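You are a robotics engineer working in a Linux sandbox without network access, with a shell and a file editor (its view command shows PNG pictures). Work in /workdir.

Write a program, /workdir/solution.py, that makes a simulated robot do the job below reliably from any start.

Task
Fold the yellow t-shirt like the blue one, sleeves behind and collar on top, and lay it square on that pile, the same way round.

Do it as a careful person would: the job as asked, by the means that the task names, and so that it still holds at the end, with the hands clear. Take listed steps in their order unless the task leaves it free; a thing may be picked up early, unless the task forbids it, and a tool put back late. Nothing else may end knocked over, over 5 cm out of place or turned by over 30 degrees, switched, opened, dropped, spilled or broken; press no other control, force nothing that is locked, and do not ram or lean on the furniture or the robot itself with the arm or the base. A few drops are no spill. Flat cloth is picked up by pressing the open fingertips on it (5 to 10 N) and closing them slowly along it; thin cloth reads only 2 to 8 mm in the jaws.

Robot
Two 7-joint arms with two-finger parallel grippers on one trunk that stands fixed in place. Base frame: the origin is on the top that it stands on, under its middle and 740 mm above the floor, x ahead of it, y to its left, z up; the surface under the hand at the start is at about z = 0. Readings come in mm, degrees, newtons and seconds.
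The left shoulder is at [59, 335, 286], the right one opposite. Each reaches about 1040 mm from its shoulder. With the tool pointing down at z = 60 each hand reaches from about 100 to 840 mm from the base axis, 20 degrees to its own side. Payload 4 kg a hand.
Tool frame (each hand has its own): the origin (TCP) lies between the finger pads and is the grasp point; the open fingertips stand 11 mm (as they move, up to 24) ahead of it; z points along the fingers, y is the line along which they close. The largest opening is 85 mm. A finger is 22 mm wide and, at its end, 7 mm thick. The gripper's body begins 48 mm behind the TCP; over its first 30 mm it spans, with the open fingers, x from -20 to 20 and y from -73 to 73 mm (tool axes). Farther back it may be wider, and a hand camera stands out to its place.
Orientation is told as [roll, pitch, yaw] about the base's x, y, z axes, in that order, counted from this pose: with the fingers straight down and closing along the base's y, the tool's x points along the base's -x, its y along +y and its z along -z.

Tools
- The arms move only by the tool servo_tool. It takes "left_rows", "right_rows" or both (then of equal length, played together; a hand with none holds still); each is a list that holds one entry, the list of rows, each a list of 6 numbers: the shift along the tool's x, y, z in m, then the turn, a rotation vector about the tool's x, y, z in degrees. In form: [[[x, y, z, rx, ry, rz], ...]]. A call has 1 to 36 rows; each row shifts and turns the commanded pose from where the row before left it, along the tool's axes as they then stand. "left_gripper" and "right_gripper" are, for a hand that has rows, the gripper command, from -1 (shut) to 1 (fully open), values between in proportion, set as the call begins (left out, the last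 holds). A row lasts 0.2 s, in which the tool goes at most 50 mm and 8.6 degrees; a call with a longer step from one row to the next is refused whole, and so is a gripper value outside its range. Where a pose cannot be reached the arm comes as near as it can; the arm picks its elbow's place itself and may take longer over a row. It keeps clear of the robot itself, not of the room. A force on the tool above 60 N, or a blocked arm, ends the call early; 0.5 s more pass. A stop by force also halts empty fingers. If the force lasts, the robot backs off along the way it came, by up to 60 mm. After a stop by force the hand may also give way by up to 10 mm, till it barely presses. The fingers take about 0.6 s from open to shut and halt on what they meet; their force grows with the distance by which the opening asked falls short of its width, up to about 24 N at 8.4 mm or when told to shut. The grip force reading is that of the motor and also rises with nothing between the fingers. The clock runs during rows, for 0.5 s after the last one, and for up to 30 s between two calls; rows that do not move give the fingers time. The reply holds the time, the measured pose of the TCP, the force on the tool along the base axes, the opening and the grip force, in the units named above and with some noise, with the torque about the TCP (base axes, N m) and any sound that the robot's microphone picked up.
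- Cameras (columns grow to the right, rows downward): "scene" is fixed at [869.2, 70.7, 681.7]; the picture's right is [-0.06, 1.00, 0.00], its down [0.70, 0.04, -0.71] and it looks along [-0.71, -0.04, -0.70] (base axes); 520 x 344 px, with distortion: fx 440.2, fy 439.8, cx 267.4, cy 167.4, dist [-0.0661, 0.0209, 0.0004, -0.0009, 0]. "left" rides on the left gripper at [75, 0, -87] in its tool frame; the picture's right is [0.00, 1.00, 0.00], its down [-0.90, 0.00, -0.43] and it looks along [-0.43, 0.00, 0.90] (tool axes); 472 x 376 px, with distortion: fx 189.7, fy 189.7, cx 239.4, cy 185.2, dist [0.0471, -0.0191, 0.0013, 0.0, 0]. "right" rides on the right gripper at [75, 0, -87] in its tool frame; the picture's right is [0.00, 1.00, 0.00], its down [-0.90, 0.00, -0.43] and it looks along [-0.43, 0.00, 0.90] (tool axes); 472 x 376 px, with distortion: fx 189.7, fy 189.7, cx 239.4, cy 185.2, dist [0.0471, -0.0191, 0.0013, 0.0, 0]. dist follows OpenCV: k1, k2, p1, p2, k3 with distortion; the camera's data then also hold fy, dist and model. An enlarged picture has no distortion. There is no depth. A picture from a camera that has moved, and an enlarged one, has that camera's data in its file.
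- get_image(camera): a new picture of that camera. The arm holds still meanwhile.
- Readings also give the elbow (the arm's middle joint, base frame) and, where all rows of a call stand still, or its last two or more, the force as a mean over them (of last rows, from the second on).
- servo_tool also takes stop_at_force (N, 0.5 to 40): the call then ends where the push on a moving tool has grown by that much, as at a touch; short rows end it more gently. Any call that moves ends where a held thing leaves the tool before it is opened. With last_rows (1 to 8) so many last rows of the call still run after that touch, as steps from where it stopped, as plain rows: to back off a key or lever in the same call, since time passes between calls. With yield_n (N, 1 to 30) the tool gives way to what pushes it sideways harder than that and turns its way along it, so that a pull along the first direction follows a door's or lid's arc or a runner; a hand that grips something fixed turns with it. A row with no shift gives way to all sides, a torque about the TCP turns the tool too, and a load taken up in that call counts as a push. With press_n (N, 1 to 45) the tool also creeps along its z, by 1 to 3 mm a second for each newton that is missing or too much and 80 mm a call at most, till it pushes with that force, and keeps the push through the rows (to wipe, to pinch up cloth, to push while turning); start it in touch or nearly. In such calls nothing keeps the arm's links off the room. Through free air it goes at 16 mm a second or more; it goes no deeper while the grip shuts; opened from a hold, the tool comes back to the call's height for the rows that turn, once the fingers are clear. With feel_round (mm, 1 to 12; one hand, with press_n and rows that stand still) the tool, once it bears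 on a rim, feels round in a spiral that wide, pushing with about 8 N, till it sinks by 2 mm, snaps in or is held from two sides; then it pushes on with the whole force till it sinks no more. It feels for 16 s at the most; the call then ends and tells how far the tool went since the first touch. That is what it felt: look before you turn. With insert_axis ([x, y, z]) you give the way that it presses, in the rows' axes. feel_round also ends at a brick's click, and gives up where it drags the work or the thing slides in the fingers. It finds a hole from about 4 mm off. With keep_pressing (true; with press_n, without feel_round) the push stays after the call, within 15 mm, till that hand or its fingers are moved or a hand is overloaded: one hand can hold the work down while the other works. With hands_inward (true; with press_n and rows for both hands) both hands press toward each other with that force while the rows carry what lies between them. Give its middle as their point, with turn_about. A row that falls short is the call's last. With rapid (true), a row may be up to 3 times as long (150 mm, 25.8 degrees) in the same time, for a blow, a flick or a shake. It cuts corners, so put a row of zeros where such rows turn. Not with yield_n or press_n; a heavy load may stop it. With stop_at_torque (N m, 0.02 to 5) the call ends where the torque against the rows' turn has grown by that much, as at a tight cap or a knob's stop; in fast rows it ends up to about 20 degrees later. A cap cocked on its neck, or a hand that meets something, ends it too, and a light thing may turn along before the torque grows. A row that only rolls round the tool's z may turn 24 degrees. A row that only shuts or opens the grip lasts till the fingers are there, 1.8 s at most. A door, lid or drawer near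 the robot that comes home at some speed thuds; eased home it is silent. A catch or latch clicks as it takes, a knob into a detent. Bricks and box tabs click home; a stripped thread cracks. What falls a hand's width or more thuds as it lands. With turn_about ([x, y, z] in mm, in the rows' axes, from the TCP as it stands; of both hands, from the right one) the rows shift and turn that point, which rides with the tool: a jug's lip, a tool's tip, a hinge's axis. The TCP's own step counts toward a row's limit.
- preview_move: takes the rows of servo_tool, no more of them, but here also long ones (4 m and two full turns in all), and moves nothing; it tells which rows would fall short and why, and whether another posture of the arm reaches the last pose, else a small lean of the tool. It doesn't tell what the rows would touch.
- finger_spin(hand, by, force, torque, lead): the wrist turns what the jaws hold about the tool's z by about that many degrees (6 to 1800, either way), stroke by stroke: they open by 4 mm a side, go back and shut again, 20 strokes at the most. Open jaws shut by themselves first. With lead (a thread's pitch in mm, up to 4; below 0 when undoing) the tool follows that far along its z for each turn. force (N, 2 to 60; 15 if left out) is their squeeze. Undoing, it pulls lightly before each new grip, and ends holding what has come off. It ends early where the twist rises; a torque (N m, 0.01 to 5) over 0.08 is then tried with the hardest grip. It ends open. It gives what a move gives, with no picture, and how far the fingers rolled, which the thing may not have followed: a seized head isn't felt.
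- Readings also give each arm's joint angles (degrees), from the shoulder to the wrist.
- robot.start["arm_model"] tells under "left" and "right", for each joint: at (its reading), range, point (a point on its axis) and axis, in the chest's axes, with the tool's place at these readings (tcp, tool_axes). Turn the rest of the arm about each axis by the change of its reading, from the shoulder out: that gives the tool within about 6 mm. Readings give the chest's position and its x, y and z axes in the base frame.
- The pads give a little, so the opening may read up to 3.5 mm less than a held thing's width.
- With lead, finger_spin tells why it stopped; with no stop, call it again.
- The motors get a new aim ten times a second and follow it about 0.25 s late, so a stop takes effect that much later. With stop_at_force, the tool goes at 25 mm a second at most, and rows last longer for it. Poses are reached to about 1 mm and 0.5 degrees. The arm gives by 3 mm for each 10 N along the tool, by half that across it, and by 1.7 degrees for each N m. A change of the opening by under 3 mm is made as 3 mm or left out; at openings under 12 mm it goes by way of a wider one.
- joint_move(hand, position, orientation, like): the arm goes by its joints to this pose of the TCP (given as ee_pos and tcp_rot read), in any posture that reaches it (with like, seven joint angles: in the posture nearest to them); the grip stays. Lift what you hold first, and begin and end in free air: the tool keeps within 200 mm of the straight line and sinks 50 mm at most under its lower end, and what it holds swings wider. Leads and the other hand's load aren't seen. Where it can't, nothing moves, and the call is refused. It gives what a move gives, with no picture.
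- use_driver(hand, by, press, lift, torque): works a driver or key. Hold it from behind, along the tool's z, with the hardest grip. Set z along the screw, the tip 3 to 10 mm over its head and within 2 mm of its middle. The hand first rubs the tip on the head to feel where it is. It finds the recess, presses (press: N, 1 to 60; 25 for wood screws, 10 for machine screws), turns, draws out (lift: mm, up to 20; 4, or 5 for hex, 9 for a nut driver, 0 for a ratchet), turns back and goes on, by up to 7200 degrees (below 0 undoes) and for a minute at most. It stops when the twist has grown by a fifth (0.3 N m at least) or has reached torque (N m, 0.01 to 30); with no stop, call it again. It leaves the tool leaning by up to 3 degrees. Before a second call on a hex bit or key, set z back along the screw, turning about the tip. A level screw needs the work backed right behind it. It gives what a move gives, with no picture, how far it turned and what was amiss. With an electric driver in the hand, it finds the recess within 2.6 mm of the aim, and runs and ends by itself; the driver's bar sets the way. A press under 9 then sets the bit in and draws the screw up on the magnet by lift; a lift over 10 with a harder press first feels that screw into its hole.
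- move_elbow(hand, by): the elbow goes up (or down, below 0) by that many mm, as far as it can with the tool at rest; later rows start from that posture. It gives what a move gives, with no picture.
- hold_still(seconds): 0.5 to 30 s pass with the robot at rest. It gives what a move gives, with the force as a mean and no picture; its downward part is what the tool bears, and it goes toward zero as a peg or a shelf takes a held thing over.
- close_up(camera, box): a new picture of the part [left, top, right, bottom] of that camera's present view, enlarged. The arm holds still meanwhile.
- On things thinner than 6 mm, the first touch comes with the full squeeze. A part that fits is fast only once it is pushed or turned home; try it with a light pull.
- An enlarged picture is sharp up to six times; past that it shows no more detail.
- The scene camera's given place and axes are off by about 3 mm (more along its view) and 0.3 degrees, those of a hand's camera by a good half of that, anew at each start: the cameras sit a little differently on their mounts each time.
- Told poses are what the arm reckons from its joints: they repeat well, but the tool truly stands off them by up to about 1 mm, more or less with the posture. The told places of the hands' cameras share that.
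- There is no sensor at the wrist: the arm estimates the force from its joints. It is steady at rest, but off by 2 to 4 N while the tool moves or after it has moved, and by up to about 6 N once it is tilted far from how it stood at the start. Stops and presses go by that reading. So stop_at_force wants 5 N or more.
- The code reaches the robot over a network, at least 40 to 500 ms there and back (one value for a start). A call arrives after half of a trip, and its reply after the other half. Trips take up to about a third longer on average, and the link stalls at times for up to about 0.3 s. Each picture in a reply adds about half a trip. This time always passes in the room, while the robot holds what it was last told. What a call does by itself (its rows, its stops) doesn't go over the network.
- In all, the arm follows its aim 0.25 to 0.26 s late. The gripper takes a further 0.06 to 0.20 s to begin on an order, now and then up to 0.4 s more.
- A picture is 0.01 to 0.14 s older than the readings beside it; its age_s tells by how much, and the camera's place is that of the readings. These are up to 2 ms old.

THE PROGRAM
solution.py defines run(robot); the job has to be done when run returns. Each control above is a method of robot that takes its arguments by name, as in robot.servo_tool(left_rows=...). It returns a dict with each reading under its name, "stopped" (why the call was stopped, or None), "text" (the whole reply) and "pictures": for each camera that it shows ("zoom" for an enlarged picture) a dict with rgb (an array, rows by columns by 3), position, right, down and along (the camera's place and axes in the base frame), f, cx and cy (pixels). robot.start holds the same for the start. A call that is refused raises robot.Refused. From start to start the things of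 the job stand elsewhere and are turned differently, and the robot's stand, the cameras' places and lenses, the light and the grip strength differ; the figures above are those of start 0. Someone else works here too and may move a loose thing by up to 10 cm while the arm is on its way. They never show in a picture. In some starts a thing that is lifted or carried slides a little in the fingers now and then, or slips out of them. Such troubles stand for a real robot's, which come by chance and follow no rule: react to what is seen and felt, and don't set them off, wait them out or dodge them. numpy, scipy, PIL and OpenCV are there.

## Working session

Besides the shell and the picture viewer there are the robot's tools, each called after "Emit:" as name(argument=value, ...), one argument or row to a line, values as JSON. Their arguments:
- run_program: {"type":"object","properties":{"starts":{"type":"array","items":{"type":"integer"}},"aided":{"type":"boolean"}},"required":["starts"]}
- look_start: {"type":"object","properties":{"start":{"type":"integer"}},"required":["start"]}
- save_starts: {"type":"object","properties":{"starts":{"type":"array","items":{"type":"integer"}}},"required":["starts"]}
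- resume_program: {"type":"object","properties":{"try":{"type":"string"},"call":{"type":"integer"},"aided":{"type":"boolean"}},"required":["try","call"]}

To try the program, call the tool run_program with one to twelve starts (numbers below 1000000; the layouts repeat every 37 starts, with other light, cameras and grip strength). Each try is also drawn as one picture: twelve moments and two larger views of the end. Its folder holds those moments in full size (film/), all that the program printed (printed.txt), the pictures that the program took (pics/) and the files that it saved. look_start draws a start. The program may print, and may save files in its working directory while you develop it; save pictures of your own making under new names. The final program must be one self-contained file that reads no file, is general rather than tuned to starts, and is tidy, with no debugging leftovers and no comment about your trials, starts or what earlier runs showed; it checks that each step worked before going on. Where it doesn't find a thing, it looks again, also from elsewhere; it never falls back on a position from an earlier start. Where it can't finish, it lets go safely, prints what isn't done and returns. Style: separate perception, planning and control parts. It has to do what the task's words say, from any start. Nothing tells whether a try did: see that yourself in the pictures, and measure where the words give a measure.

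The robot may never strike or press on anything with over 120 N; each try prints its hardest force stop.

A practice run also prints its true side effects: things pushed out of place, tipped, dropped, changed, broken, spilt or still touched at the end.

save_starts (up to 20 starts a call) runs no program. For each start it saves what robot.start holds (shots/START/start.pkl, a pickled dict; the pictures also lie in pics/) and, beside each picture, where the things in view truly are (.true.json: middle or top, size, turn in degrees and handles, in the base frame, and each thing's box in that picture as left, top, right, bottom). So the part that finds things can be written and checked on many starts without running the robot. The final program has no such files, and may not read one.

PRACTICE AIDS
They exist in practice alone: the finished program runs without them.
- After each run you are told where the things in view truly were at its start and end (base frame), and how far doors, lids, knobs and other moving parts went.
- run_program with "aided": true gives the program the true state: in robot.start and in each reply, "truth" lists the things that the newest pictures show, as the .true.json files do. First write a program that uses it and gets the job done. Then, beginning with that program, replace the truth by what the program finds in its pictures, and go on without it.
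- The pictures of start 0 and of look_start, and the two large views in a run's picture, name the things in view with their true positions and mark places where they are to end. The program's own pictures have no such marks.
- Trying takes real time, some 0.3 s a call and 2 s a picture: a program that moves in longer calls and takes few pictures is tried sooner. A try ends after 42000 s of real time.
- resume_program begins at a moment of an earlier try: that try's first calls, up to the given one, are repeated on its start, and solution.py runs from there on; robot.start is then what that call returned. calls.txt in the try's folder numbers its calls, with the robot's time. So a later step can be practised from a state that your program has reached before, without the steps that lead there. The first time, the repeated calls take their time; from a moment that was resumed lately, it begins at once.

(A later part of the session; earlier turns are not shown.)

```bash
cd /workdir && cat src/10_see.py
```

```text
# ================================================================ perception

def project(picture, points):
    """Pixel columns and rows of points; far outside the picture where they are not in view."""
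    ray = points - np.asarray(picture["position"])
    depth = ray @ np.asarray(picture["along"])
    x, y = (ray @ np.asarray(picture[axis]) / np.maximum(depth, 1) for axis in ("right", "down"))
    r2 = x * x + y * y
    k1, k2, p1, p2, k3 = picture.get("dist", (0,) * 5)
    gain = 1 + k1 * r2 + k2 * r2 ** 2 + k3 * r2 ** 3
    column = (x * gain + 2 * p1 * x * y + p2 * (r2 + 2 * x * x)) * picture["f"] + picture["cx"]
    row = (y * gain + p1 * (r2 + 2 * y * y) + 2 * p2 * x * y) * picture.get("fy", picture["f"]) + picture["cy"]
    unseen = (depth <= 1) | (r2 > 2.8)
    return np.where(unseen, -999, column), np.where(unseen, -999, row)


def at_height(xy, height):
    return np.concatenate([xy, np.full(xy.shape[:-1] + (1,), float(height))], -1)


def spread(mask, cells):
    """The mask grown, or shrunk for a negative number, by so many cells."""
    disc = cv2.getStructuringElement(cv2.MORPH_ELLIPSE, (2 * abs(int(cells)) + 1,) * 2)
    return (cv2.dilate if cells > 0 else cv2.erode)(mask.astype(np.uint8), disc) > 0


class Grid:
    """A square of the table top, cut into cells."""

    def __init__(self, centre, radius, cell):
        self.corner, self.cell = np.asarray(centre, float) - radius, cell
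        steps = np.arange(int(2 * radius / cell)) * cell
        self.points = self.corner + np.stack(np.meshgrid(steps, steps), -1)

    def sample(self, picture, height):
        """The picture as seen from above on a level plane, and which cells it covers."""
        column, row = project(picture, at_height(self.points, height))
        rows, columns = picture["rgb"].shape[:2]
        seen = (column >= 1) & (column < columns - 2) & (row >= 1) & (row < picture.get("free_rows", rows) - 2)
        rgb = cv2.remap(picture["rgb"].astype(np.float32), column.astype(np.float32), row.astype(np.float32),
                        cv2.INTER_LINEAR, borderMode=cv2.BORDER_REPLICATE)
        return rgb, seen

    def fill(self, polygon):
        mask = np.zeros(self.points.shape[:2], np.uint8)
        cells = np.round((polygon - self.corner) / self.cell * 16).astype(np.int32)
        return cv2.fillPoly(mask, [cells], 1, shift=4) > 0

    def outlines(self, mask):
        """Outlines of the patches in a mask, the largest first."""
        found = cv2.findContours(mask.astype(np.uint8), cv2.RETR_EXTERNAL, cv2.CHAIN_APPROX_NONE)[0]
        return [c[:, 0] * self.cell + self.corner for c in sorted(found, key=cv2.contourArea, reverse=True)]

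    def read(self, values, xy):
        cells = np.clip(np.round((xy - self.corner) / self.cell).astype(int), 0, len(values) - 1)
        return values[cells[..., 1], cells[..., 0]]


def area(outline):
    return cv2.contourArea(outline.astype(np.float32))


def middle(outline):
    m = cv2.moments(outline.astype(np.float32))
    return np.array([m["m10"], m["m01"]]) / m["m00"] if m["m00"] else outline.mean(0)


class Colours:
    """Cloth colours in a top view, judged against the table's colour in the same view."""

    def __init__(self, rgb, region):
        red, green, blue = np.moveaxis(np.log(cv2.GaussianBlur(rgb, (0, 0), 0.9) + 4), -1, 0)
        warmth = red - blue
        hue = (green - blue) / np.maximum(warmth, 0.3)
        lit = region & (warmth > 0.3) & (hue > 0.4) & (red > np.log(30))
        if lit.sum() < 50:
            lit = np.ones_like(region)
        wood = lit & (hue <= np.percentile(hue[lit], 25) + 0.12)
        for _ in range(2):
            wood = lit & (hue <= np.median(hue[wood]) + 0.1)
        hue = hue - np.median(hue[wood])
        self.warmth = warmth - np.median(warmth[wood])
        self.brightness = green - np.median(green[wood])
        shade = np.maximum(-0.5 - self.brightness, 0)
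        self.yellow = region & (hue > 0.115 + 0.04 * shade) & (self.warmth > -0.2) & (self.brightness > -1.5)
        self.blue = region & (self.warmth < -0.75) & (self.brightness > -1.6)
        self.red = region & (red - green > np.median((red - green)[wood]) + 0.33) & (self.brightness > -1.5)


def sharp_edges(grid, details, usable, floor, standing):
    """Some (point, outward normal) of lines along which both pictures get darker toward the floor."""
    slopes = [-np.stack(np.gradient(detail)[::-1], -1)[usable] for detail in details]
    points, lines = grid.points[usable], []
    for normal in direction(np.arange(-150, 151, 1.0)):
        steps = np.minimum(*(slope @ normal - abs(slope @ left_of(normal)) for slope in slopes))
        on_edge = steps > 0.008
        for beyond in (28, 48):
            on_edge[on_edge] = grid.read(floor, points[on_edge] + normal * beyond) | (steps[on_edge] > 0.024)
        edge = np.zeros_like(usable)
        edge[usable] = on_edge
        votes = np.histogram(points[on_edge] @ normal, 250, (0, 1000), weights=steps[on_edge])[0]
        votes = np.convolve(votes, (1, 2, 1), "same")
        for peak in np.flatnonzero((votes > 1.2) & (votes >= np.roll(votes, 1)) & (votes > np.roll(votes, -1))):
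            centre = normal * (peak * 4 + 2)
            if ((standing - centre) @ normal).max() < 10:
                along = centre + left_of(normal) * np.arange(-1000, 1000, 8.0)[:, None]
                along = along[grid.read(usable, along)]
                lines.append((votes[peak], centre, normal, along, grid.read(edge, along)))
    edges = []
    for share in (0.6, 0.5, 0.4, 0.3):
        for _, centre, normal, along, on_edge in sorted(lines, key=lambda line: -line[0]):
            inside = within(edges, along, 16)
            if (on_edge & inside).sum() >= 7 / share and on_edge[inside].mean() > share:
                edges.append((centre, normal))
    return edges


def faint_edge(points, floor, standing):
    """A (point, outward normal) of the line that cuts off the most floor and the least table, if that is much."""
    best, edge = 1200, None
    for normal in direction(np.arange(-150, 151, 2.0)):
        gains = np.histogram(points @ normal, 250, (0, 1000), weights=np.where(floor, 1.0, -1.0))[0]
        gains = np.cumsum(gains[::-1])[::-1] * (np.arange(250) * 4 > (standing @ normal).max())
        if gains.max() > best:
            best, edge = gains.max(), (normal * (gains.argmax() * 4 + 10), normal)
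    return edge


def within(edges, points, margin=0):
    inside = np.ones(points.shape[:-1], bool)
    for centre, normal in edges:
        inside &= (points - centre) @ normal < -margin
    return inside


def find_table(pictures, pile_corners):
    """The convex outline of the table ahead of the robot, or None.

    Seen from above on the table's plane, two pictures from different places
    agree on the table and on its edges, but not on the floor beyond them.
    """
    grid = Grid((350, 0), 850, 4.0)
    details, darks = [], []
    usable = grid.points[..., 0] > 40
    for picture in pictures:
        rgb, seen = grid.sample(picture, 0)
        level = np.log(rgb[..., 0] + rgb[..., 1] + 16)
        details.append(cv2.GaussianBlur(level, (0, 0), 1.2) - cv2.GaussianBlur(level, (0, 0), 5))
        colours = Colours(rgb, seen & (length(grid.points - (300, 0))[..., 0] < 300))
        cloth = colours.yellow | spread(grid.fill(pile_corners), 3)
        darks.append(colours.brightness < -1)
        usable &= spread(seen, -3) & ~spread(spread(cloth, -8), 12)
    floor = (cv2.GaussianBlur(abs(details[0] - details[1]), (0, 0), 2) > 0.035) | darks[0] & darks[1]
    standing = np.vstack([pile_corners, [foot for foot, _ in FEET]])
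    edges = sharp_edges(grid, details, usable, floor, standing)
    ahead = usable & (abs(grid.points[..., 1]) < 600) & (grid.points[..., 0] > 250)
    for _ in range(2):
        inside = ahead & within(edges, grid.points, 45)
        edges += filter(None, [faint_edge(grid.points[inside], floor[inside], standing)])
    polygon = np.array([(-40, -600), (1000, -600), (1000, 600), (-40, 600)], np.float32)
    for centre, normal in edges:
        sheet = centre + np.array([(0, -3000), (0, 3000), (-3000, 3000), (-3000, -3000)]) @ [normal, left_of(normal)]
        polygon = cv2.intersectConvexConvex(polygon, sheet.astype(np.float32))[1][:, 0]
    return polygon.astype(float) if edges else None


def find_patches(pictures, colour, table=None):
    """Rough places of yellow or blue cloth, the likeliest first."""
    grid = Grid((200, 0), 900, 4.0)
    region = length(grid.points - (100, 0))[..., 0] < 850
    if table is not None:
        region &= spread(grid.fill(table), 10)
    for foot, radius in FEET:
        region &= length(grid.points - foot)[..., 0] > radius
    patches = []
    for picture in pictures:
        rgb, seen = grid.sample(picture, 35)
        colours = Colours(rgb, seen & region)
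        mask = getattr(colours, colour) & (colours.brightness > (-0.3 if colour == "yellow" else -1.2))
        if colour == "blue":
            mask &= np.log((rgb[..., 2] + 4) / (rgb[..., 0] + 4)) > -0.1
        for patch in grid.outlines(spread(spread(spread(mask, 2), -9), 7))[:3]:
            if area(patch) > 6000:
                patches.append((middle(patch), min(area(patch), 40000)))
    support = [sum(size for other, size in patches if distance(place, other) < 90) + own / 10 for place, own in patches]
    places = []
    for i in np.argsort(support)[::-1]:
        if all(distance(patches[i][0], place) > 120 for place in places):
            places.append(patches[i][0])
    return places


@dataclass
class Shirt:
    """The yellow shirt as one picture shows it."""
    outline: np.ndarray
    whole: bool  # none of it is out of view
    print_area: float  # of the red part of its chest print
    print_place: np.ndarray
    blue: np.ndarray  # points round it where the blue shirt shows
    wrinkles: np.ndarray  # points on it that lie in thin shadows

    @property
    def face_up(self):
        return self.print_area > 150


def see_shirt(picture, centre, radius, height=3.0, table=None):
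    grid = Grid(centre, radius + 90, 1.5)
    rgb, seen = grid.sample(picture, height)
    colours = Colours(rgb, seen if table is None else seen & spread(grid.fill(table), 8))
    outlines = grid.outlines(spread(spread(spread(colours.yellow, -1), 3), -2))
    if not outlines or area(outlines[0]) < 5000:
        return None
    outline = outlines[0]
    inner = spread(grid.fill(cv2.convexHull(outline.astype(np.float32))[:, 0]), -3) & spread(grid.fill(outline), 14)
    printed = spread(spread(inner & colours.red, -1), 1)
    shade = cv2.morphologyEx(colours.brightness, cv2.MORPH_BLACKHAT, np.ones((11, 11), np.uint8))
    plain = spread(grid.fill(outline), -12) & ~spread(spread(printed | (colours.warmth < -0.4), -1), 6)
    seen[[0, -1]] = seen[:, [0, -1]] = False
    return Shirt(outline, grid.read(spread(seen, -3), outline).all(), printed.sum() * grid.cell ** 2,
                 grid.points[printed].mean(0) if printed.any() else middle(outline),
                 grid.points[spread(colours.blue & (colours.brightness > -1) & ~inner, -5) & spread(inner, 45)],
                 grid.points[plain & (shade > 0.2)])


def fit_rectangle(outline, guess=None):
    """A frame at the middle of the rectangle that most of the outline keeps to, and its size (across, along).

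    The frame is turned like the guess, or else has v along the longer side.
    """
    centre, size, angle = cv2.minAreaRect(outline.astype(np.float32))
    angle += 90 * (round((guess.angle - angle) / 90) if guess else size[0] < size[1])
    fits = []
    for frame in (Frame(np.array(centre), angle + turn) for turn in np.arange(-10, 10.1, 0.5)):
        u, v = frame.local(outline).T
        flanks = [u[(abs(v) < 0.36 * np.ptp(v)) & (u * sign > 0)] for sign in (-1, 1)]
        ends = [v[(abs(u) < 0.35 * np.ptp(u)) & (v * sign > 0)] for sign in (-1, 1)]
        if min(map(len, flanks + ends)) > 10:
            misfit = sum(np.minimum((edge - np.median(edge)) ** 2, 49).mean() for edge in flanks + ends)
            edges = np.array([[np.median(flank) for flank in flanks],
                              [np.percentile(ends[0], 15), np.percentile(ends[1], 85)]])
            fits.append((misfit, frame.moved(*edges.mean(1)), np.ptp(edges, axis=1)))
    return min(fits, key=lambda fit: fit[0])[1:] if fits else (Frame(np.array(centre), angle), np.ones(2))


def see_pile(picture, centre, radius):
    """The frame of the pile's top shirt, its origin in the middle and v pointing away from the collar, or None."""
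    grid = Grid(centre, radius + 60, 1.5)
    rgb, seen = grid.sample(picture, PILE_HEIGHT - 3)
    colours = Colours(rgb, seen)
    outlines = grid.outlines(spread(spread(colours.blue, -2), 2))
    if not outlines or not 0.72 < area(outlines[0]) / (FOLDED_WIDTH * FOLDED_LENGTH) < 1.2:
        return None
    frame, size = fit_rectangle(outlines[0])
    if abs(size - (FOLDED_WIDTH, FOLDED_LENGTH)).max() > 20:
        return None
    # The shoulders cut the corners of the collar end.
    u, v = frame.local(outlines[0]).T
    squareness = [sum((u * side + v * end).max() for side in (-1, 1)) for end in (-1, 1)]
    return frame.moved(0, 0, 0 if squareness[1] > squareness[0] else 180)


def depth_inside(outline, point):
    return cv2.pointPolygonTest(outline.astype(np.float32), tuple(point), True)


def inset_point(outline, tip, depth):
    """The point so far inside the cloth from a tip of its outline."""
    grid = Grid(tip, 40, 2.0)
    near = grid.fill(outline) & (length(grid.points - tip)[..., 0] < 40)
    return tip + depth * unit(grid.points[near].mean(0) - tip) if near.any() else tip


def find_tips(outline):
    """Corners that stick out of the cloth, each with the angle by which the outline turns there."""
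    hull = cv2.approxPolyDP(cv2.convexHull(outline.astype(np.float32)), 9, True)[:, 0].astype(float)
    edges = unit(np.roll(hull, -1, 0) - hull)
    turns = np.degrees(np.arccos(np.clip(dot(edges, np.roll(edges, 1, 0))[:, 0], -1, 1)))
    return hull, turns


def find_hem(outline):
    """The hem's two corners and the direction from it into the shirt, or None."""
    found = []
    for angle in range(0, 360, 10):
        frame = Frame(middle(outline), angle)
        for _ in range(2):
            u, v = frame.local(outline).T
            end = v > v.max() - 70
            corners = np.array([outline[np.argmax(np.where(end, v + side * u, -np.inf))] for side in (-1, 1)])
            frame = Frame(corners.mean(0), bearing(corners[1] - corners[0]) - 90)
        width = distance(*corners)
        u, v = frame.local(outline).T
        edge = v[(abs(u) < width / 2 - 25) & (v > -70)]
        flanks = [u[(u * side > 0) & (abs(v + 65) < 35)] * side for side in (-1, 1)]
        if abs(width - BODY_WIDTH + 12) > 32 or len(edge) < 100 or min(map(len, flanks)) < 20:
            continue
        flaws = sorted(abs(flank - width / 2).max() / 32 for flank in flanks)
        flaw = max(abs(edge).max() / 22, flaws[0], min(flaws[1], 2 * flaws[0] + abs(edge).max() / 20))
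        if flaw < 1:
            found.append((flaw + min(flaws[1], 2) + abs(width - BODY_WIDTH + 6) / 30, corners, -frame.v))
    return min(found, key=lambda hem: hem[0])[1:] if found else None


def crease(v):
    """How far from the middle a side is folded."""
    return np.interp(v, CREASE_V, CREASE_U)


def folded_pattern(sides):
    """The shirt's outline once these sides are folded over."""
    u, v = dense(PATTERN, 10).T
    return np.stack([np.where(np.isin(np.sign(u), sides), np.clip(u, -crease(v), crease(v)), u), v], -1)


def match(outline, pattern, frame):
    """The frame, from a first guess, that lays the pattern on the outline, and the offset at each pattern point."""
    points = dense(pattern, 5)
    tree = cKDTree(outline)
    frame = Frame(frame.origin + middle(outline) - middle(frame.world(pattern)), frame.angle)
    for _ in range(50):
        placed = frame.world(points)
        gaps, nearest = tree.query(placed)
        weights = 1 / (1 + (gaps / 8) ** 2)
        centre = weights @ placed / weights.sum()
        pull, arms = outline[nearest] - placed, placed - centre
        turn = np.degrees(weights @ dot(left_of(arms), pull)[:, 0] / (weights @ dot(arms, arms)[:, 0]))
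        swung = Frame(centre, 0).local(frame.origin)
        frame = Frame(Frame(centre, turn).world(swung) + weights @ pull / weights.sum(), frame.angle + turn)
    uv = frame.local(outline)
    gaps = np.concatenate([tree.query(frame.world(points))[0], cKDTree(points).query(uv)[0]])
    return frame, np.vstack([points, uv]), gaps


def fit_pattern(outline, sides, guess):
    """The shirt's frame with these sides folded, and its worst flaw as a share of what may pass.

    The tip of a sleeve that is not yet folded may be turned under: the fold takes it along.
    """
    frame, uv, gaps = match(outline, folded_pattern(sides), guess)
    on_sleeve = (abs(uv[:, 0]) > BODY_WIDTH / 2 - 12) & (uv[:, 1] < 215) & ~np.isin(np.sign(uv[:, 0]), sides)
    allowed = np.where(on_sleeve, 76 if sides else 64, 28 if sides else 24)
    return frame, max(np.percentile(gaps[~on_sleeve], 80) / (12 if sides else 10), (gaps / allowed).max())


def like_a_hem(outline, one, other):
    """Whether the outline runs straight from one tip to the other, about as far as the hem is wide."""
    gaps = cKDTree(outline).query(np.linspace(one, other, 20))[0]
    return 225 < distance(one, other) < BODY_WIDTH + 20 and gaps.max() < 14


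def tip_pairs(outline, held=()):
    """Pairs of points to lift the shirt by, the best first: like a hem's corners, or else far apart.

    What hung lowest from the places just held is a corner of the shirt. Taken with the further of those places,
    it leads in a few turns to the two sleeves, from which the hem hangs free.
    """
    tips, turns = find_tips(outline)
    points = [inset_point(outline, tip, 17) for tip in tips]
    sag = apart = np.zeros(len(tips))
    if len(held):
        apart = cKDTree(held).query(tips)[0]
        sag = apart if len(held) == 1 else abs((tips - held[0]) @ left_of(unit(held[1] - held[0])))
    opened = area(outline) > BODY_LENGTH * BODY_WIDTH / 2
    pairs = []
    for i, j in permutations(range(len(tips)), 2):
        worth = distance(tips[i], tips[j]) + 0.1 * (turns[i] + turns[j])
        if opened and min(turns[i], turns[j]) > 50 and like_a_hem(outline, tips[i], tips[j]) and not 0 < apart[i] < 60:
            worth += 2000
        elif len(held):
            worth += 3 * sag[i] + turns[i] - 3 * apart[j]
        if distance(points[i], points[j]) > 140 and (sag[i], i) > (sag[j], j):
            pairs.append((-worth, np.array([points[i], points[j]])))
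    return [pair for _, pair in by_cost(pairs)]


def sleeve_tips(outline, inward, face_up):
    """Where to pinch the sleeves of a shirt that runs inward from its hem; once it hangs, its own left one first."""
    across = left_of(-inward if face_up else inward)
    tips = [outline[np.argmax(outline @ (across * side + inward / 5))] for side in (1, -1)]
    return np.array([inset_point(outline, tip, 17) for tip in tips])


def side_points(outline, frame, side):
    """Where to pinch the sleeve and the hem corner of one side, as (distance from the middle, v)."""
    uv = frame.local(outline) * (side, 1)
    sleeve = uv[np.argmax(np.where(uv[:, 1] < 230, uv @ (1, -0.36), -np.inf))]
    return sleeve + (-15, 8), uv[np.argmax(uv @ (1, 1))] + (-8, -11)


def hem_of_strip(outline, frame):
    """Once both sides are folded: the hem's middle (u), half the distance of two hands on it, and its v.

    Last comes how far the outer layer of cloth ends short of the inner one, which shows as a step in the outline.
    """
    u, v = frame.local(outline).T
    end = u[v > v.max() - 50]
    centre, width = (end.max() + end.min()) / 2, np.ptp(end)
    hem = np.median(v[(v > v.max() - 25) & (abs(u - centre) < width / 2 - 10)])
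    step = hem - max(v[(u - centre) * side > width / 2 - 6].max() for side in (-1, 1))
    return centre, width / 2 - 10, hem, min(step, 30) if step > 12 else 0


def see_folded(outline, guess):
    """The folded shirt's frame, turned like the guess, its size, and its flaws as a share of what may pass."""
    frame, size = fit_rectangle(outline, guess)
    sticking_out = (abs(frame.local(outline)) - size / 2).max()
    off_size = abs(size + ROUNDING - PILE_SIZE).max()
    return frame, size, max(off_size / 24, sticking_out / 15, (1 - area(outline) / size.prod()) / 0.12)


def lies_as_before(picture, point, outline, height, table, pile):
    """Whether, round the point, the cloth still keeps to the outline and the pile to its place."""
    grid = Grid(point, 220, 2.5)
    near, before = length(grid.points - point)[..., 0] < 55, grid.fill(outline)
    rgb, seen = grid.sample(picture, height)
    seen &= grid.fill(table) | spread(before, 30) & (height > PILE_HEIGHT)
    colours = Colours(rgb, seen & ~spread(rgb[..., 0] > 245, 2))
    cloth = colours.yellow | colours.red | (colours.brightness > 0.4)
    changed = colours.yellow & ~spread(before, 6) | spread(before, -6) & ~spread(cloth, 3)
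    changed |= colours.blue & ~spread(before, 6) & ~spread(grid.fill(pile.world(PILE_CORNERS)), 16)
    return (changed & seen & near).sum() * grid.cell ** 2 < 500
```

```bash
cd /workdir && cat src/50_job.py
```

```text
# ================================================================ control: handling the cloth

class Hands:
    """Carries out planned moves with the cloth, and checks by sight and touch that they take."""

    def __init__(self, arms, workplace):
        self.arms, self.workplace = arms, workplace
        self.baulked = False  # the last move was given up because the cloth or the pile seemed to have been moved
        self.blocked = False  # it was given up because an arm could not follow it

    def take(self, move, plan, outline, height):
        """Go to the cloth and pinch it. Tells whether every hand holds it."""
        arms, work = self.arms, self.workplace
        self.blocked = not arms.travel({hand: poses[0] for hand, poses in plan.poses.items()}, plan.joints)
        self.baulked = not self.blocked and not self.baulked and not all(
            lies_as_before(arms.picture(hand), poses[PINCH, :2], outline, height, work.table, work.pile)
            for hand, poses in plan.poses.items())
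        if self.blocked or self.baulked:
            return False
        for deeper in (0, 1.5):
            poses = {hand: poses[PINCH] - np.r_[0, 0, deeper, 0, 0, 0] for hand, poses in plan.poses.items()}
            lowered = any(not arms.glide(plan.part(1, PINCH), 70, move.opening) for _ in range(2))
            self.blocked = not (lowered and self.pinch(poses, move.opening))
            if self.blocked:
                break
            if self.holding(plan.poses, move.thickness):
                return True
            thin = self.holding(plan.poses)
            arms.glide({hand: [arms.aim[hand] + (0, 0, rise, 0, 0, 0) for rise in (2, 4, 6)] for hand in plan.poses},
                       opening=move.opening)
            if thin:
                break
        arms.glide(plan.part(0, 1), 70)
        return False

    def pinch(self, poses, opening):
        """Press the open fingertips on the cloth and close them. Tells whether they got down to it."""
        arms = self.arms
        if len(poses) == 1:
            # A single hand may meet the pile or thick cloth, so it feels its way down.
            if arms.glide({hand: [pose] for hand, pose in poses.items()}, 15, stop_at_force=12):
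                poses = {hand: arms.aim[hand] for hand in poses}
        elif arms.glide({hand: [pose] for hand, pose in poses.items()}, 15):
            return False
        # The fingers lengthen as they close, so the hands ease up meanwhile.
        rises = np.array([-0.5, -1, -0.5, 0, 0.5]) + (opening - 34) / 6 * np.array([0.5, 1, 1, 1, 1])
        thick = {hand: 0.3 * max(arms.force(hand)[2] - 10, 0) for hand in poses}
        arms.glide({hand: [pose + (0, 0, rise + thick[hand], 0, 0, 0) for rise in rises]
                    for hand, pose in poses.items()}, opening=0, rapid=False)
        return True

    def holding(self, hands, thickness=THINNEST):
        return all(thickness < self.arms.width(hand) < 20 for hand in hands)

    def lead(self, move, plan, first, last):
        """Carry the cloth along a part of the plan. Tells whether it is still held; if not, it has been put down."""
        arms = self.arms
        stopped = arms.glide(plan.part(first, last), move.stride)
        if not stopped and self.holding(plan.poses):
            return True
        print("A move was broken off:", stopped or "the cloth left the fingers")
        self.blocked = self.holding(plan.poses)
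        reached = PINCH + np.argmin(sum(length(poses[PINCH:last, :3] - arms.aim[hand][:3])
                                        for hand, poses in plan.poses.items()))
        if move.opens_out and not self.holding(plan.poses):
            arms.glide({hand: poses[min(reached + 1, len(poses) + RELEASE - 1):RELEASE]
                        for hand, poses in plan.poses.items()}, move.stride)
        else:
            arms.glide({hand: [*poses[reached:PINCH:-1], poses[PINCH] + (0, 0, 15, 0, 0, 0)]
                        for hand, poses in plan.poses.items()}, move.stride)
        arms.lift_off(plan.poses)
        return False

    def let_go(self, plan):
        if self.arms.glide(plan.part(RELEASE), 75, RELEASE_OPENING):
            self.arms.lift_off(plan.poses)

    def stretch(self, choice):
        """Lift the cloth and move the hands apart till it is taut, less far if their hold is weak.

        The rest of the plan is fitted to that width. Tells whether the cloth is still held.
        """
        arms, move, plan = self.arms, choice.move, choice.plan
        if not self.lead(move, plan, PINCH + 1, STRETCH):
            return False
        one, other = plan.poses.values()
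        narrow, wide = (distance(one[step, :2], other[step, :2]) for step in (STRETCH - 1, STRETCH))
        weak = min(arms.grip_force(hand) for hand in plan.poses) < 15
        share = max((wide - 55 * weak - narrow) / (wide - narrow), 0.1)
        taut = arms.glide({hand: [poses[STRETCH - 1] * (1 - share) + poses[STRETCH] * share]
                           for hand, poses in plan.poses.items()}, stop_at_force=5)
        if taut or weak:
            half = distance(*(arms.aim[hand][:2] for hand in plan.poses)) / 2 - (6 if taut else 0)
            lay = short_lay(choice.frame, move.tracks[0, -1, 3] - 90, half)
            starts = {hand: (arms.aim[hand], arms.joints(hand)) for hand in plan.poses}
            rest = Move(tracks_of(lay[:1] + lay)).plan(starts).part(1)
            plan.poses = {hand: np.vstack([poses[:STRETCH], rest[hand]]) for hand, poses in plan.poses.items()}
        return True

    def perform(self, choice, outline, height=3.0):
        """Tells whether the move was made to its end."""
        move, plan = choice.move, choice.plan
        if not self.take(move, plan, outline, height) or move.stretches and not self.stretch(choice):
            return False
        if not self.lead(move, plan, STRETCH if move.stretches else PINCH + 1, RELEASE):
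            return False
        self.let_go(plan)
        return True


# ================================================================ control: the job

# Poses of the left hand, mirrored for the right one, from which the table is surveyed: from ahead, then the sides.
SURVEYS = np.array([(310, 170, 540, 0, 20, 0), (270, 230, 500, 0, 26, 0), (150, 500, 520, 90, 0, 20)], float)
BEGINNINGS, LAST_BEGINNING = 4, 1600.0  # how often the folding is begun at most, and till what time on the clock


class Stuck(Exception):
    """The job cannot be finished."""


class Setback(Exception):
    """The shirt does not lie as the next step needs it."""


class Job:
    def __init__(self, arms):
        self.arms = arms
        self.hands = self.table = self.workplace = None
        self.place = None  # where the shirt is thought to be
        self.leeway = 1.0  # grows with each new beginning

    # ---- looking

    def survey(self, pose):
        self.arms.travel({"left": pose, "right": pose * (1, -1, 1, -1, 1, -1)})
        return [self.arms.picture(camera) for camera in (*HANDS, "scene")]

    def search(self, colour, known=None, pictures=None):
        """Places where cloth of this colour may be, looking from further viewpoints as long as more are asked for."""
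        if known is not None:
            yield known
        table = self.table if colour == "yellow" else None
        for pose in SURVEYS:
            yield from find_patches(pictures or self.survey(pose), colour, table)[:3]
            pictures = None

    def look_at_pile(self, place, choice=0, radius=210):
        return see_pile(self.arms.look_down(place, radius, PILE_HEIGHT, choice), place, radius)

    def find_pile(self, known=None, pictures=None):
        for choice in (0, 1):
            for place in self.search("blue", known, pictures):
                pile = self.look_at_pile(place, choice)
                if pile and distance(pile.origin, place) > 45:
                    pile = self.look_at_pile(pile.origin, choice) or pile
                if pile:
                    return pile
        raise Stuck("the pile of folded shirts is not to be seen")

    def check_pile(self):
        """Look at the pile again; if it has been moved, plan the work anew."""
        known = self.workplace.pile
        pile = self.look_at_pile(known.origin) or self.look_at_pile(known.origin, 1, 290) or known
        if abs(known.local(pile.world(PILE_CORNERS)) - PILE_CORNERS).max() > 20:
            pile = self.look_at_pile(pile.origin) or pile
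            self.workplace.arrange(pile)
        return pile

    def look_round(self):
        pictures = self.survey(SURVEYS[0])
        pile = self.find_pile(pictures=pictures)
        self.table = find_table(pictures[:2], pile.world(PILE_CORNERS))
        if self.table is None:
            self.table = find_table(self.survey(SURVEYS[1])[:2], pile.world(PILE_CORNERS))
        if self.table is None:
            raise Stuck("the table's edges are not to be seen")
        self.workplace = Workplace(self.table, pile)
        self.hands = Hands(self.arms, self.workplace)
        self.place = next(self.search("yellow", pictures=pictures), None)

    def look_at_shirt(self, radius, height=3.0):
        if self.hands.baulked:
            self.check_pile()
        for place in self.search("yellow", self.place):
            shirt = None
            for choice in (0, 0, 1):
                picture = self.arms.look_down(place, radius, height, choice)
                shirt = see_shirt(picture, place, radius, height, self.table if height < PILE_HEIGHT else None) or shirt
                if shirt is None or shirt.whole:
                    break
                place, size = cv2.minEnclosingCircle(shirt.outline.astype(np.float32))
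                place, radius = np.array(place), min(size + 70, 340)
            if shirt:
                self.place = middle(shirt.outline)
                return shirt
        raise Stuck("the yellow shirt is not to be seen")

    def fits(self, shirt, frame, sides, strict=False):
        """The shirt's frame, if it lies face down as it should with these sides folded."""
        frame, flaw = fit_pattern(shirt.outline, sides, frame)
        return frame if flaw < self.leeway * (0.65 if strict else 1) and not shirt.face_up else None

    # ---- laying the shirt flat

    def put_down(self, choice, shirt, height=6.0):
        """Lift the shirt and lay it in a frame. Tells where the hands let go, or None if the move failed."""
        if self.hands.perform(choice, shirt.outline, height):
            self.place = choice.frame.world((0, (SHORT_RUN if choice.move.stretches else BODY_LENGTH) * 0.47))
            return [self.arms.aim[hand][:2] for hand in choice.plan.poses]
        if self.hands.blocked:
            self.workplace.shun(choice.frame)
        return [] if self.hands.baulked else None

    def spread_by_tips(self, shirt, held):
        """Lift the shirt by two tips and put it down more open."""
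        pairs = [pair for pair in tip_pairs(shirt.outline, held) if self.workplace.pinch_cost(pair) < 5]
        for tips in pairs[:4]:
            choice = self.workplace.choose_spread(tips, 180, 70)
            if choice.feasible:
                return self.put_down(choice, shirt, 10)
        return None

    def pull_open(self, shirt, turn):
        """Lift the shirt by one point, so that its folds fall out, and put it down."""
        pinches = self.workplace.single_pinches(shirt.outline)
        for point, height in pinches[turn % 3:] + pinches[:turn % 3]:
            choice = self.workplace.choose_pull(point, height, unit(middle(shirt.outline) - point))
            if choice.feasible:
                held = self.put_down(choice, shirt, height + 10)
                return held if held or height else []
        raise Stuck("the shirt lies where no hand can pinch it")

    def can_fold(self, shirt, frame):
        work = self.workplace
        folds = [work.choose_side_fold(shirt.outline, frame, side) for side in (-1, 1)] + [work.choose_half_fold(frame)]
        return all(choice.feasible and choice.plan.cost < FEASIBLE - 1 for choice in folds)

    def lay_flat(self, tangled):
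        """Bring the shirt to lie flat and face down where it can be folded. Tells its frame and how it looks."""
        expected, turned_over = None, False
        held = None if tangled else []
        lays = spreads = shakes = 0
        for turn in range(30):
            on_pile = self.place is not None and distance(self.place, self.workplace.pile.origin) < 60
            shirt = self.look_at_shirt(325 if turn else 220, 3 + PILE_HEIGHT * on_pile)
            if expected:
                # A lay that turns the shirt over tends to leave wrinkles, so it has to fit more closely.
                frame = self.fits(shirt, expected, (), strict=turned_over)
                if frame is None:
                    self.leeway += 0.05
                elif self.can_fold(shirt, frame):
                    return frame, shirt
                else:
                    self.workplace.shun(expected)
            hem, expected = find_hem(shirt.outline), None
            choice = self.workplace.choose_by_hem(shirt, *hem, lays, spreads) if hem else Choice()
            if choice.feasible:
                lays, spreads = (0, spreads + 1) if choice.move.stretches else (lays + 1, 0)
                held = self.put_down(choice, shirt) or []
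                expected, turned_over = choice.frame if held and lays else None, shirt.face_up
            else:
                lays, spreads, shakes = 0, 0, shakes + 1
                by_one_point = held is None or shakes % 8 == 0
                held = self.pull_open(shirt, turn) if by_one_point else self.spread_by_tips(shirt, held)
        raise Stuck("the shirt would not lie flat")

    # ---- folding

    def fold(self, frame, shirt, sides):
        """Make the next fold, these sides being done; look at the shirt first unless it is given. Tells its frame."""
        for _ in range(3):
            if shirt is None:
                shirt = self.look_at_shirt(315 if len(sides) < 2 else 275, 3 + 3 * len(sides))
                frame = self.fits(shirt, frame, sides)
            if frame is None:
                raise Setback("a fold came out crooked")
            if len(sides) < 2:
                choice = self.workplace.choose_side_fold(shirt.outline, frame, -1 if sides else 1)
            else:
                choice = self.workplace.choose_half_fold(frame, *hem_of_strip(shirt.outline, frame))
            if not choice.feasible:
                break
            if self.hands.perform(choice, shirt.outline):
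                return frame
            shirt = None
        self.workplace.shun(frame)
        raise Setback("a fold could not be made")

    def fold_up(self, tangled):
        frame, shirt = self.lay_flat(tangled)
        for sides in ((), (1,), (1, -1)):
            frame, shirt = self.fold(frame, shirt, sides), None
        self.place = frame.world((0, FOLDED_LENGTH / 2))
        return frame

    # ---- piling

    def look_at_folded(self, frame, face_up):
        """The folded shirt, a frame at its middle that is turned like the given one, and its size."""
        shirt = self.look_at_shirt(190, 15 + PILE_HEIGHT * face_up)
        found, size, flaw = see_folded(shirt.outline, frame)
        if flaw > (1 if face_up else self.leeway + 0.2):
            raise Setback("the folded shirt is not square")
        aside, along = found.local(shirt.print_place)
        if shirt.face_up != face_up or face_up and (abs(aside) > 35 or along < 0):
            raise Setback("the folded shirt is not the right way round")
        return shirt, found, size

    def put_on_pile(self, frame):
        """Turn the folded shirt over on to the pile. Tells the pile's frame."""
        for bite, thickness in ((19, 4.2), (25, 4.2), (22, 4.2), (25, THINNEST)):
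            pile = self.check_pile()
            shirt, frame, size = self.look_at_folded(frame, False)
            collar = frame.moved(0, -size[1] / 2)
            choice = self.workplace.choose_carry(collar, pile, size[1], size[0] / 2 - 22, bite, thickness)
            if not choice.feasible:
                break
            if self.hands.perform(choice, shirt.outline, 15):
                self.place = pile.origin
                return pile
        self.workplace.shun(collar)
        raise Setback("the folded shirt could not be carried to the pile")

    def inspect(self, pile):
        shirt, frame, size = self.look_at_folded(pile, True)
        corners = pile.local(frame.world(CORNERS * (size + ROUNDING)))
        if len(shirt.blue) > 300 or abs(corners - PILE_CORNERS).max() > 25:
            raise Setback("the folded shirt does not lie square on the pile")
        below_collar = length(frame.moved(0, -size[1] / 2).local(shirt.wrinkles) / (75, 68)) > 1
        if below_collar.sum() > 120:
            raise Setback("the folded shirt is not smooth")

    def do(self):
        self.look_round()
        for beginning in range(1, BEGINNINGS + 1):
            try:
                return self.inspect(self.put_on_pile(self.fold_up(tangled=beginning > 1)))
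            except Setback as setback:
                if beginning == BEGINNINGS or self.arms.clock() > LAST_BEGINNING:
                    raise Stuck(setback) from setback
                print("Beginning again:", setback)
                self.leeway += 0.15
                self.check_pile()


def run(robot):
    arms = Arms(robot)
    try:
        Job(arms).do()
        print("The yellow shirt lies folded on the pile.")
    except (Stuck, robot.Refused) as trouble:
        print("Not done: the yellow shirt is not folded and square on the pile, because", trouble)
    arms.withdraw()
```

```bash
cd /workdir && cat src/35_choose.py src/40_arms.py
```

```text
# ================================================================ planning: where to work

@dataclass
class Choice:
    """A move with its plan, the frame in which it leaves the shirt, and a cost that counts later moves too."""
    cost: float = np.inf
    move: Move = None
    plan: Plan = None
    frame: Frame = None

    @property
    def feasible(self):
        return self.move is not None and self.plan.cost <= FEASIBLE


def alike(frame, other):
    return distance(frame.origin, other.origin) / 60 + abs(nearest_turn(frame.angle - other.angle, 0)) / 18 < 1


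class Workplace:
    """The table and the pile on it: where the shirt has room, and how to get it there."""

    def __init__(self, table, pile):
        self.table, self.shunned = table, []
        self.grid, self.coarse = Grid((350, 0), 850, 4.0), Grid((350, 0), 850, 16.0)
        self.to_edge = self.depth(self.grid.fill(table))
        self.to_feet = np.min([length(self.grid.points - foot)[..., 0] - radius for foot, radius in FEET], 0)
        spots = np.concatenate([self.coarse.points, np.zeros(self.coarse.points.shape[:2] + (4,))], -1)
        self.effort = [np.minimum(strain(hand, spots) / 25, 6) ** 1.5 for hand in HANDS]
        self.arrange(pile)

    def arrange(self, pile):
        """Plan the work round the pile."""
        to_pile = self.depth(~self.grid.fill(pile.world(PILE_CORNERS * 1.03)))
        self.pile, self.to_things = pile, np.minimum(to_pile, self.to_feet)
        self.to_obstacles = np.minimum(np.maximum(to_pile, to_pile / 6 - 12), self.to_feet)
        self.folding_frames = self.find_folding_frames()

    def shun(self, frame):
        """Make a frame in which something went wrong, and those like it, a worse choice."""
        self.shunned.append(frame)
        self.folding_frames = by_cost((cost + 6 * alike(frame, other), other) for cost, other in self.folding_frames)

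    def depth(self, mask):
        inside, outside = (cv2.distanceTransform(m.astype(np.uint8), cv2.DIST_L2, 5) for m in (mask, ~mask))
        return (inside - outside) * self.grid.cell

    def cloth_cost(self, points, flat):
        """For cloth that only has to lie there; if need be, all but the flat part may lie over the pile.

        The last but one axis counts the points.
        """
        edge, obstacles = (self.grid.read(gaps, points).min(-1) for gaps in (self.to_edge, self.to_obstacles))
        things = self.grid.read(self.to_things, flat).min(-1)
        return crowding(edge + 20, 45) + crowding(np.minimum(obstacles, things) + 5, 30) + np.maximum(-things - 5, 0)

    def pinch_cost(self, points):
        """For cloth that has to be pinched there."""
        return (crowding(self.grid.read(self.to_edge, points).min(-1) - 15, 35)
                + crowding(self.grid.read(self.to_things, points).min(-1) - 22, 30)
                + crowding(length(points)[..., 0].min(-1) - TRUNK_FOOT - 16, 18))

    def finger_cost(self, move):
        """How near the fingers come to the pile as they pinch and let go on the table; endless if they touch it."""
        ends = np.vstack([move.tracks[:, 0], move.tracks[:, -1]])
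        if move.sweep is not None:
            ends = np.vstack([ends, move.tracks[:, -1] + np.r_[move.sweep, 0, 0, 0, 0]])
        ends = ends[ends[:, 2] < PILE_HEIGHT - 8]
        closing = left_of(direction(ends[:, 3])) * (move.opening / 2 + 8)
        fingers = np.vstack([ends[:, :2] + closing * side for side in (-1, 0, 1)])
        gap = length(np.maximum(abs(self.pile.local(fingers)) - PILE_SIZE / 2, 0)).min() - 18
        return crowding(gap, 14) if gap > 0 else np.inf

    def cheapest(self, options, limit=np.inf):
        """The best of some (cost, move, frame), with the arms' effort added."""
        best = Choice()
        for cost, move, frame in by_cost((cost + self.finger_cost(move), move, frame) for cost, move, frame in options):
            if cost + 1 >= min(best.cost, limit):
                break
            plan = move.plan()
            if cost + plan.rating < best.cost:
                best = Choice(cost + plan.rating, move, plan, frame)
        return best

    def reach_cost(self, one, other):
        """A quick guess of how hard two hands reach these places."""
        left, right = self.effort
        read = self.coarse.read
        return np.minimum(read(left, one) + read(right, other), read(left, other) + read(right, one))

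    def frames(self, lying, flat, pinched, pairs, count, angle_cost):
        """Some (cost, frame) in which a pattern has room; the best, and not too much alike."""
        x, y, angle = (a.ravel() for a in np.meshgrid(np.arange(150, 700, 12.0), np.arange(-420, 421, 12.0),
                                                      np.arange(0, 360, 5.0)))
        centres = np.stack([x, y], -1)
        roomy = np.minimum(self.grid.read(self.to_edge, centres), self.grid.read(self.to_feet, centres)) > 90
        centres, angle = centres[roomy], angle[roomy]
        v = direction(angle)
        origins = centres - v * lying[:, 1].mean()

        def place(uv):
            return origins[:, None] + left_of(v)[:, None] * uv[:, :1] + v[:, None] * uv[:, 1:]

        room = self.cloth_cost(place(lying), place(flat)) + self.pinch_cost(place(pinched))
        cost = (room + angle_cost(angle) + length(centres - (400, 0))[:, 0] / 400
                + sum(self.reach_cost(*np.moveaxis(place(pair), 1, 0)) for pair in pairs) / len(pairs))
        found = []
        while len(found) < count and cost.size and cost.min() < 60:
            i = cost.argmin()
            found.append((room[i], Frame(origins[i], angle[i])))
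            cost[length(centres - centres[i])[:, 0] / 50 + abs((angle - angle[i] + 180) % 360 - 180) / 18 < 1] = np.inf
        return found

    def find_folding_frames(self):
        """Some (cost, frame) in which the shirt can be laid, folded and taken to the pile, the best first."""
        pinched = mirrored([(222, 110), (148, 427), (148, 465), (70, 440)])
        pairs = [pinched[:2], pinched[4:6], mirrored([(67, 437)]), mirrored([(68, 210)]), mirrored([(67, 40)])]
        frames = self.frames(dense(PATTERN, 35), folded_pattern((1, -1))[::5], pinched, pairs, 40,
                             lambda angle: np.maximum(abs((angle - self.pile.angle) % 360 - 180) - 110, 0) / 10)
        rated = []
        for cost, frame in frames:
            limit = min([known for known, _ in rated], default=np.inf) + 12
            for move in (half_fold(frame), side_fold(frame, 1), side_fold(frame, -1)):
                if cost < limit:
                    cost += move.plan().rating
            if cost < limit:
                lay = tracks_of(drape(frame.moved(0, -OVERRUN), frame.angle, HEM_HALF, BODY_LENGTH, BODY_LENGTH))
                cost += plan_tracks(lay, np.arange(4) == 3).rating
            if cost < limit:
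                rated.append((cost + min(self.choose_carry(frame, self.pile).cost, 70), frame))
        return by_cost(rated)

    def spreading_frames(self):
        """Some (cost, frame) for a short lay by the sleeves; both hands reach the hem best if it faces the robot."""
        body = np.stack(np.meshgrid(np.linspace(-170, 170, 9), np.linspace(-30, SHORT_RUN, 8)), -1).reshape(-1, 2)
        hands = mirrored([(SLEEVE_HALF, SHORT_RUN)])
        pinched = np.vstack([mirrored([(155, -25), (155, 25)]), hands * (0.95, 1.1)])
        pairs = [mirrored([(SLEEVE_HALF, 0)]), hands, mirrored([(155, 0)])]
        frames = self.frames(body, body[body[:, 1] < 70], pinched, pairs, 30,
                             lambda angle: 2 * direction(angle)[:, 0] ** 2)
        return by_cost((cost + 6 * sum(alike(frame, other) for other in self.shunned), frame) for cost, frame in frames)

    def choose_spread(self, tips, period, limit=np.inf):
        """The spread after which a flat lay is easy, if any is under the limit.

        With a period of 360 the face that has the first tip on its left is laid down; with 180, either face.
        """
        best, angle = Choice(limit), bearing(tips[0] - tips[1]) - 90
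        for cost, frame in self.spreading_frames() if self.pinch_cost(tips) < 5 else ():
            if best.cost < cost + 3:
                break
            choice = self.cheapest(((cost, spread_out(tips, frame, end_angle), frame)
                                    for end_angle in turns_to(frame.angle, angle, period)), best.cost)
            if choice.feasible and choice.cost < best.cost:
                hem = frame.world(mirrored([(HEM_HALF + 4, 10)]))
                choice.cost += min(self.choose_flat_lay(hem, frame.v, False, best.cost - choice.cost).cost, 30)
                best = choice if choice.cost < best.cost else best
        return best

    def choose_pull(self, point, height, inward):
        return self.cheapest((cost / 4, pull_out(point, height, inward, frame), frame)
                             for cost, frame in self.folding_frames[:6])

    def choose_flat_lay(self, corners, inward, face_up, limit=np.inf):
        """The lay that leaves the shirt face down, ready to be folded."""
        rolls = ((0, -170), (1.5, -100), (4, 0)) if face_up else ((0, 380), (2, 310), (7, 0))
        least = self.folding_frames[0][0]
        return self.cheapest(((cost - least + extra, hem_lay(corners, inward, frame, end_angle, roll), frame)
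                              for cost, frame in self.folding_frames[:6] for extra, roll in rolls
                              for end_angle in turns_to(frame.angle + (0 if face_up else 180), bearing(inward))), limit)

    def choose_by_hem(self, shirt, corners, inward, lays, spreads):
        """For a shirt whose hem shows: a flat lay, or first a spread by the sleeves, after so many of each in a row.

        The spread turns the shirt face down more smoothly, moves it to a better place, and lets a pleat fall out.
        """
        face_up = shirt.face_up
        may_lay = lays < 2 and self.pinch_cost(corners + inward * 4) < 9
        lay = self.choose_flat_lay(corners, inward, face_up) if may_lay else Choice()
        limit = lay.cost + (-25 if spreads > 1 else 15 if face_up else -8)
        turn = self.choose_spread(sleeve_tips(shirt.outline, inward, face_up), 360, limit) if spreads < 4 else Choice()
        return turn if turn.feasible else lay

    def choose_side_fold(self, outline, frame, side):
        """The fold of one side; near the pile or the table's edge, the hands pinch further in from the tips."""
        sleeve, corner = side_points(outline, frame, side)
        further_in = sleeve - [(u, v) for u in (5, 15, 30, 45) for v in (0, 20, 40)][1:]
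        sleeves = [sleeve] + [point for point in further_in
                              if point[0] > 168 and depth_inside(outline, frame.world(point * (side, 1))) > 7]
        corners = [corner - shift for shift in ((0, 0), (12, 4), (0, 25))]
        return self.cheapest(
            (distance(one, sleeve) / 15 + distance(other, corner) / 8
             + crowding(self.grid.read(self.to_edge, frame.world(np.array([one, other]) * (side, 1))).min() - 10, 20),
             side_fold(frame, side, one, other), frame) for one in sleeves for other in corners)

    def choose_half_fold(self, frame, *hem):
        return self.cheapest([(0, half_fold(frame, *hem), frame)])

    def choose_carry(self, frame, pile, fold=FOLDED_LENGTH, half=68.0, bite=19.0, thickness=0.0):
        """With both hands, closer together if the pile is in the way of one; with a single hand as a last resort."""
        manners = ((0, half, 0, 45), (1, half, 35, 45), (2, half, 0, 20), (4, half, 30, 25), (6, half, -20, 0),
                   (7, half - 10, 0, 45), (10, half - 20, 0, 45), (12, half - 20, 0, 20),
                   (50, 0, 0, 45), (52, 0, 0, 20))
        return self.cheapest((cost, carry(frame, fold, bite, thickness, pile, *manner), pile)
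                             for cost, *manner in manners)

    def single_pinches(self, outline):
        """Some (point, height) at which one hand may pinch the cloth, on the table or on the pile."""
        tips = [inset_point(outline, tip, 17) for tip in find_tips(outline)[0]]
        grid = Grid(middle(outline), 300, 10.0)
        inner, deep = (grid.points[spread(grid.fill(outline), -cells)] for cells in (1, 4))
        on_pile = sorted(deep[(abs(self.pile.local(deep)) < PILE_SIZE / 2 - 25).all(-1)][::7],
                         key=lambda point: self.pile.local(point)[1])
        free = sorted((point for point in (*tips, *inner[::25]) if self.pinch_cost(point[None]) < 5),
                      key=lambda point: -distance(point, middle(outline)))
        return [(point, PILE_HEIGHT - 3) for point in on_pile[:6]] + [(point, 0) for point in free[:6]]


# ================================================================ control: the arms

TOOL_AT_REST = np.diag([-1.0, 1.0, -1.0])
RELEASE_OPENING = 28.0


def tool_frame(pose):
    """The TCP's place and the tool's rotation matrix."""
    axes = np.stack(tool_axes(pose), -1)
    return pose[:3] - axes[:, 2] * FINGER, axes


class Arms:
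    """Moves the hands by poses and keeps the last readings."""

    def __init__(self, robot):
        self.robot, self.reply = robot, robot.start
        self.aim = {hand: self.pose(hand) for hand in HANDS}

    def call(self, tool, **arguments):
        self.reply = getattr(self.robot, tool)(**arguments)
        return self.reply["stopped"]

    def clock(self):
        return self.reply["clock"]

    def joints(self, hand):
        return np.array(self.reply[hand + "_joint angles"]) * JOINT_SIGN[hand]

    def width(self, hand):
        return self.reply[hand + "_width"]

    def grip_force(self, hand):
        return self.reply[hand + "_grasp_force"]

    def force(self, hand):
        return np.array(self.reply[hand + "_ft_force"])

    def pose(self, hand, heading=0.0):
        """The measured pose, its heading counted within half a turn of the given one."""
        axes = Rotation.from_euler("xyz", self.reply[hand + "_tcp_rot"], degrees=True).as_matrix() @ TOOL_AT_REST
        lean = unit(axes[:2, 2]) * np.degrees(np.arccos(np.clip(-axes[2, 2], -1, 1)))
        upright = Rotation.from_rotvec([-lean[1], lean[0], 0], degrees=True).apply(axes[:, 0])
        tip = np.array(self.reply[hand + "_ee_pos"]) + axes[:, 2] * FINGER
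        return np.array([*tip, nearest_turn(bearing(upright), heading), *lean])

    def glide(self, poses, stride=45.0, opening=None, **options):
        """Lead the hands together through their poses, by at most stride per row. Tells what stopped them."""
        hands = list(poses)
        corners = np.array([[self.aim[hand], *poses[hand]] for hand in hands])
        legs = np.diff(corners, axis=1)
        turn = 7.0 if options else 13.0
        counts = np.maximum(length(legs[..., :3]) / stride, length(legs[..., 3:]) / turn).max(0)[:, 0]
        course = np.concatenate([corners[:, :1]] + [
            dodge(corners[:, i, None] + legs[:, i, None] * (np.arange(1, n + 1) / n)[:, None])
            for i, n in enumerate(np.maximum(np.ceil(counts), 1).astype(int))], 1)
        for first in range(0, course.shape[1] - 1, 36):
            arguments = dict(options) or {"rapid": True}
            for hand, part in zip(hands, course[:, first:first + 37]):
                frames = [tool_frame(pose) for pose in part]
                arguments[hand + "_rows"] = [[
                    [*(axes.T @ (next_place - place) / 1000).tolist(),
                     *Rotation.from_matrix(axes.T @ next_axes).as_rotvec(degrees=True).tolist()]
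                    for (place, axes), (next_place, next_axes) in zip(frames, frames[1:])]]
                if opening is not None:
                    arguments[hand + "_gripper"] = opening / 42.5 - 1
            stopped = self.call("servo_tool", **arguments)
            for hand, part in zip(hands, course[:, first:first + 37]):
                measured = self.pose(hand, part[-1, 3])
                astray = distance(measured[:3], part[-1, :3]) > 12
                stopped = stopped or ("fell short" if astray and not options else None)
                self.aim[hand] = measured if stopped or "press_n" in options else part[-1]
            if stopped:
                return stopped
        return None

    def swing(self, hand, pose, joints):
        """Move one arm by its joints. Tells whether it arrived."""
        place, axes = tool_frame(pose)
        if abs(joints - self.joints(hand)).max() > 8 or distance(self.aim[hand][:3], pose[:3]) > 3:
            orientation = Rotation.from_matrix(axes @ TOOL_AT_REST).as_euler("xyz", degrees=True)
            try:
                self.call("joint_move", hand=hand, position=place.tolist(), orientation=orientation.tolist(),
                          like=(joints * JOINT_SIGN[hand]).tolist())
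            except self.robot.Refused:
                return False
            self.aim[hand] = self.pose(hand)
        self.aim[hand][3] = nearest_turn(self.aim[hand][3], pose[3])
        return distance(self.aim[hand][:3], pose[:3]) < 10

    def travel(self, poses, joints=()):
        """Bring the hands to their poses in turn; a hand without one is parked. Tells whether they arrived."""
        poses = {**PARK, **poses}
        goal = {hand: joints[hand] if hand in joints else joints_for(hand, poses[hand]) for hand in HANDS}
        share = np.linspace(0, 1, 12)[1:, None]
        swept = {hand: balls(hand, self.joints(hand) * (1 - share) + goal[hand] * share) for hand in HANDS}

        def risk(order):
            one, other = order
            return max(pair_cost(swept[one], balls(other, self.joints(other))).max(),
                       pair_cost(swept[other], balls(one, goal[one])).max())

        order = min((HANDS, HANDS[::-1]), key=risk)
        if risk(order) < 3 and all(self.swing(hand, poses[hand], goal[hand]) for hand in order):
            return True
        for hands in (order, order[::-1]):
            for hand in (*hands, hands[0]):
                self.swing(hand, PARK[hand], joints_for(hand, PARK[hand]))
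            if all(self.swing(hand, poses[hand], goal[hand]) for hand in hands):
                return True
        return False

    def lift_off(self, hands):
        """Open the hands where they are and lift them, each as far as it can."""
        self.glide({hand: [self.aim[hand] + (0, 0, rise, 0, 0, 0) for rise in (1, 3, 6, 20)] for hand in hands},
                   opening=RELEASE_OPENING)
        for hand in hands:
            above = self.aim[hand] * (1, 1, 0, 1, 1, 1) + (0, 0, max(self.aim[hand][2], 180), 0, 0, 0)
            if self.glide({hand: [above]}, 70):
                self.glide({hand: [above + np.r_[50 * unit((350, 0) - above[:2]), 0, 0, 0, 0]]}, 70)

    def withdraw(self):
        """Let go of anything that is held, and park the hands."""
        try:
            low = [hand for hand in HANDS if self.width(hand) < 15 or self.aim[hand][2] < 120]
            if low:
                self.lift_off(low)
            parked = self.travel({})
        except self.robot.Refused:
            parked = False
        if not parked:
            print("The arms could not be parked.")

    def picture(self, camera):
        picture = self.robot.get_image(camera=camera)["pictures"][camera]
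        return picture if camera == "scene" else dict(picture, free_rows=0.545 * len(picture["rgb"]))

    def close_up(self, hand, points):
        """An enlarged picture, by the hand's camera, of the part that holds these points."""
        whole = self.picture(hand)
        size = np.array(whole["rgb"].shape[1::-1])
        pixels = np.clip(np.stack(project(whole, points), -1), 0, size)
        extent = size * np.clip((np.ptp(pixels, axis=0) / size).max(), 0.2, 1)
        corner = np.clip((pixels.min(0) + pixels.max(0) - extent) / 2, 0, size - extent)
        box = [int(v) for v in (*corner, *(corner + extent))]
        part = self.robot.close_up(camera=hand, box=box)["pictures"]["zoom"]
        rows = len(part["rgb"])
        return dict(part, free_rows=min(rows, (whole["free_rows"] - corner[1]) / extent[1] * rows))

    def look_down(self, centre, radius, height=0.0, choice=0):
        """An enlarged picture of a disc from above; choice 1 takes it with the second best hand."""
        for away in (max(2.15 * radius, 430), 400):
            for hand, pose in viewpoints(np.array([*centre, height]), away)[::-1 if choice else 1]:
                if self.travel({hand: pose}):
                    return self.close_up(hand, at_height(centre + radius * direction(np.arange(0, 360, 20)), height))
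        return self.picture("scene")
```

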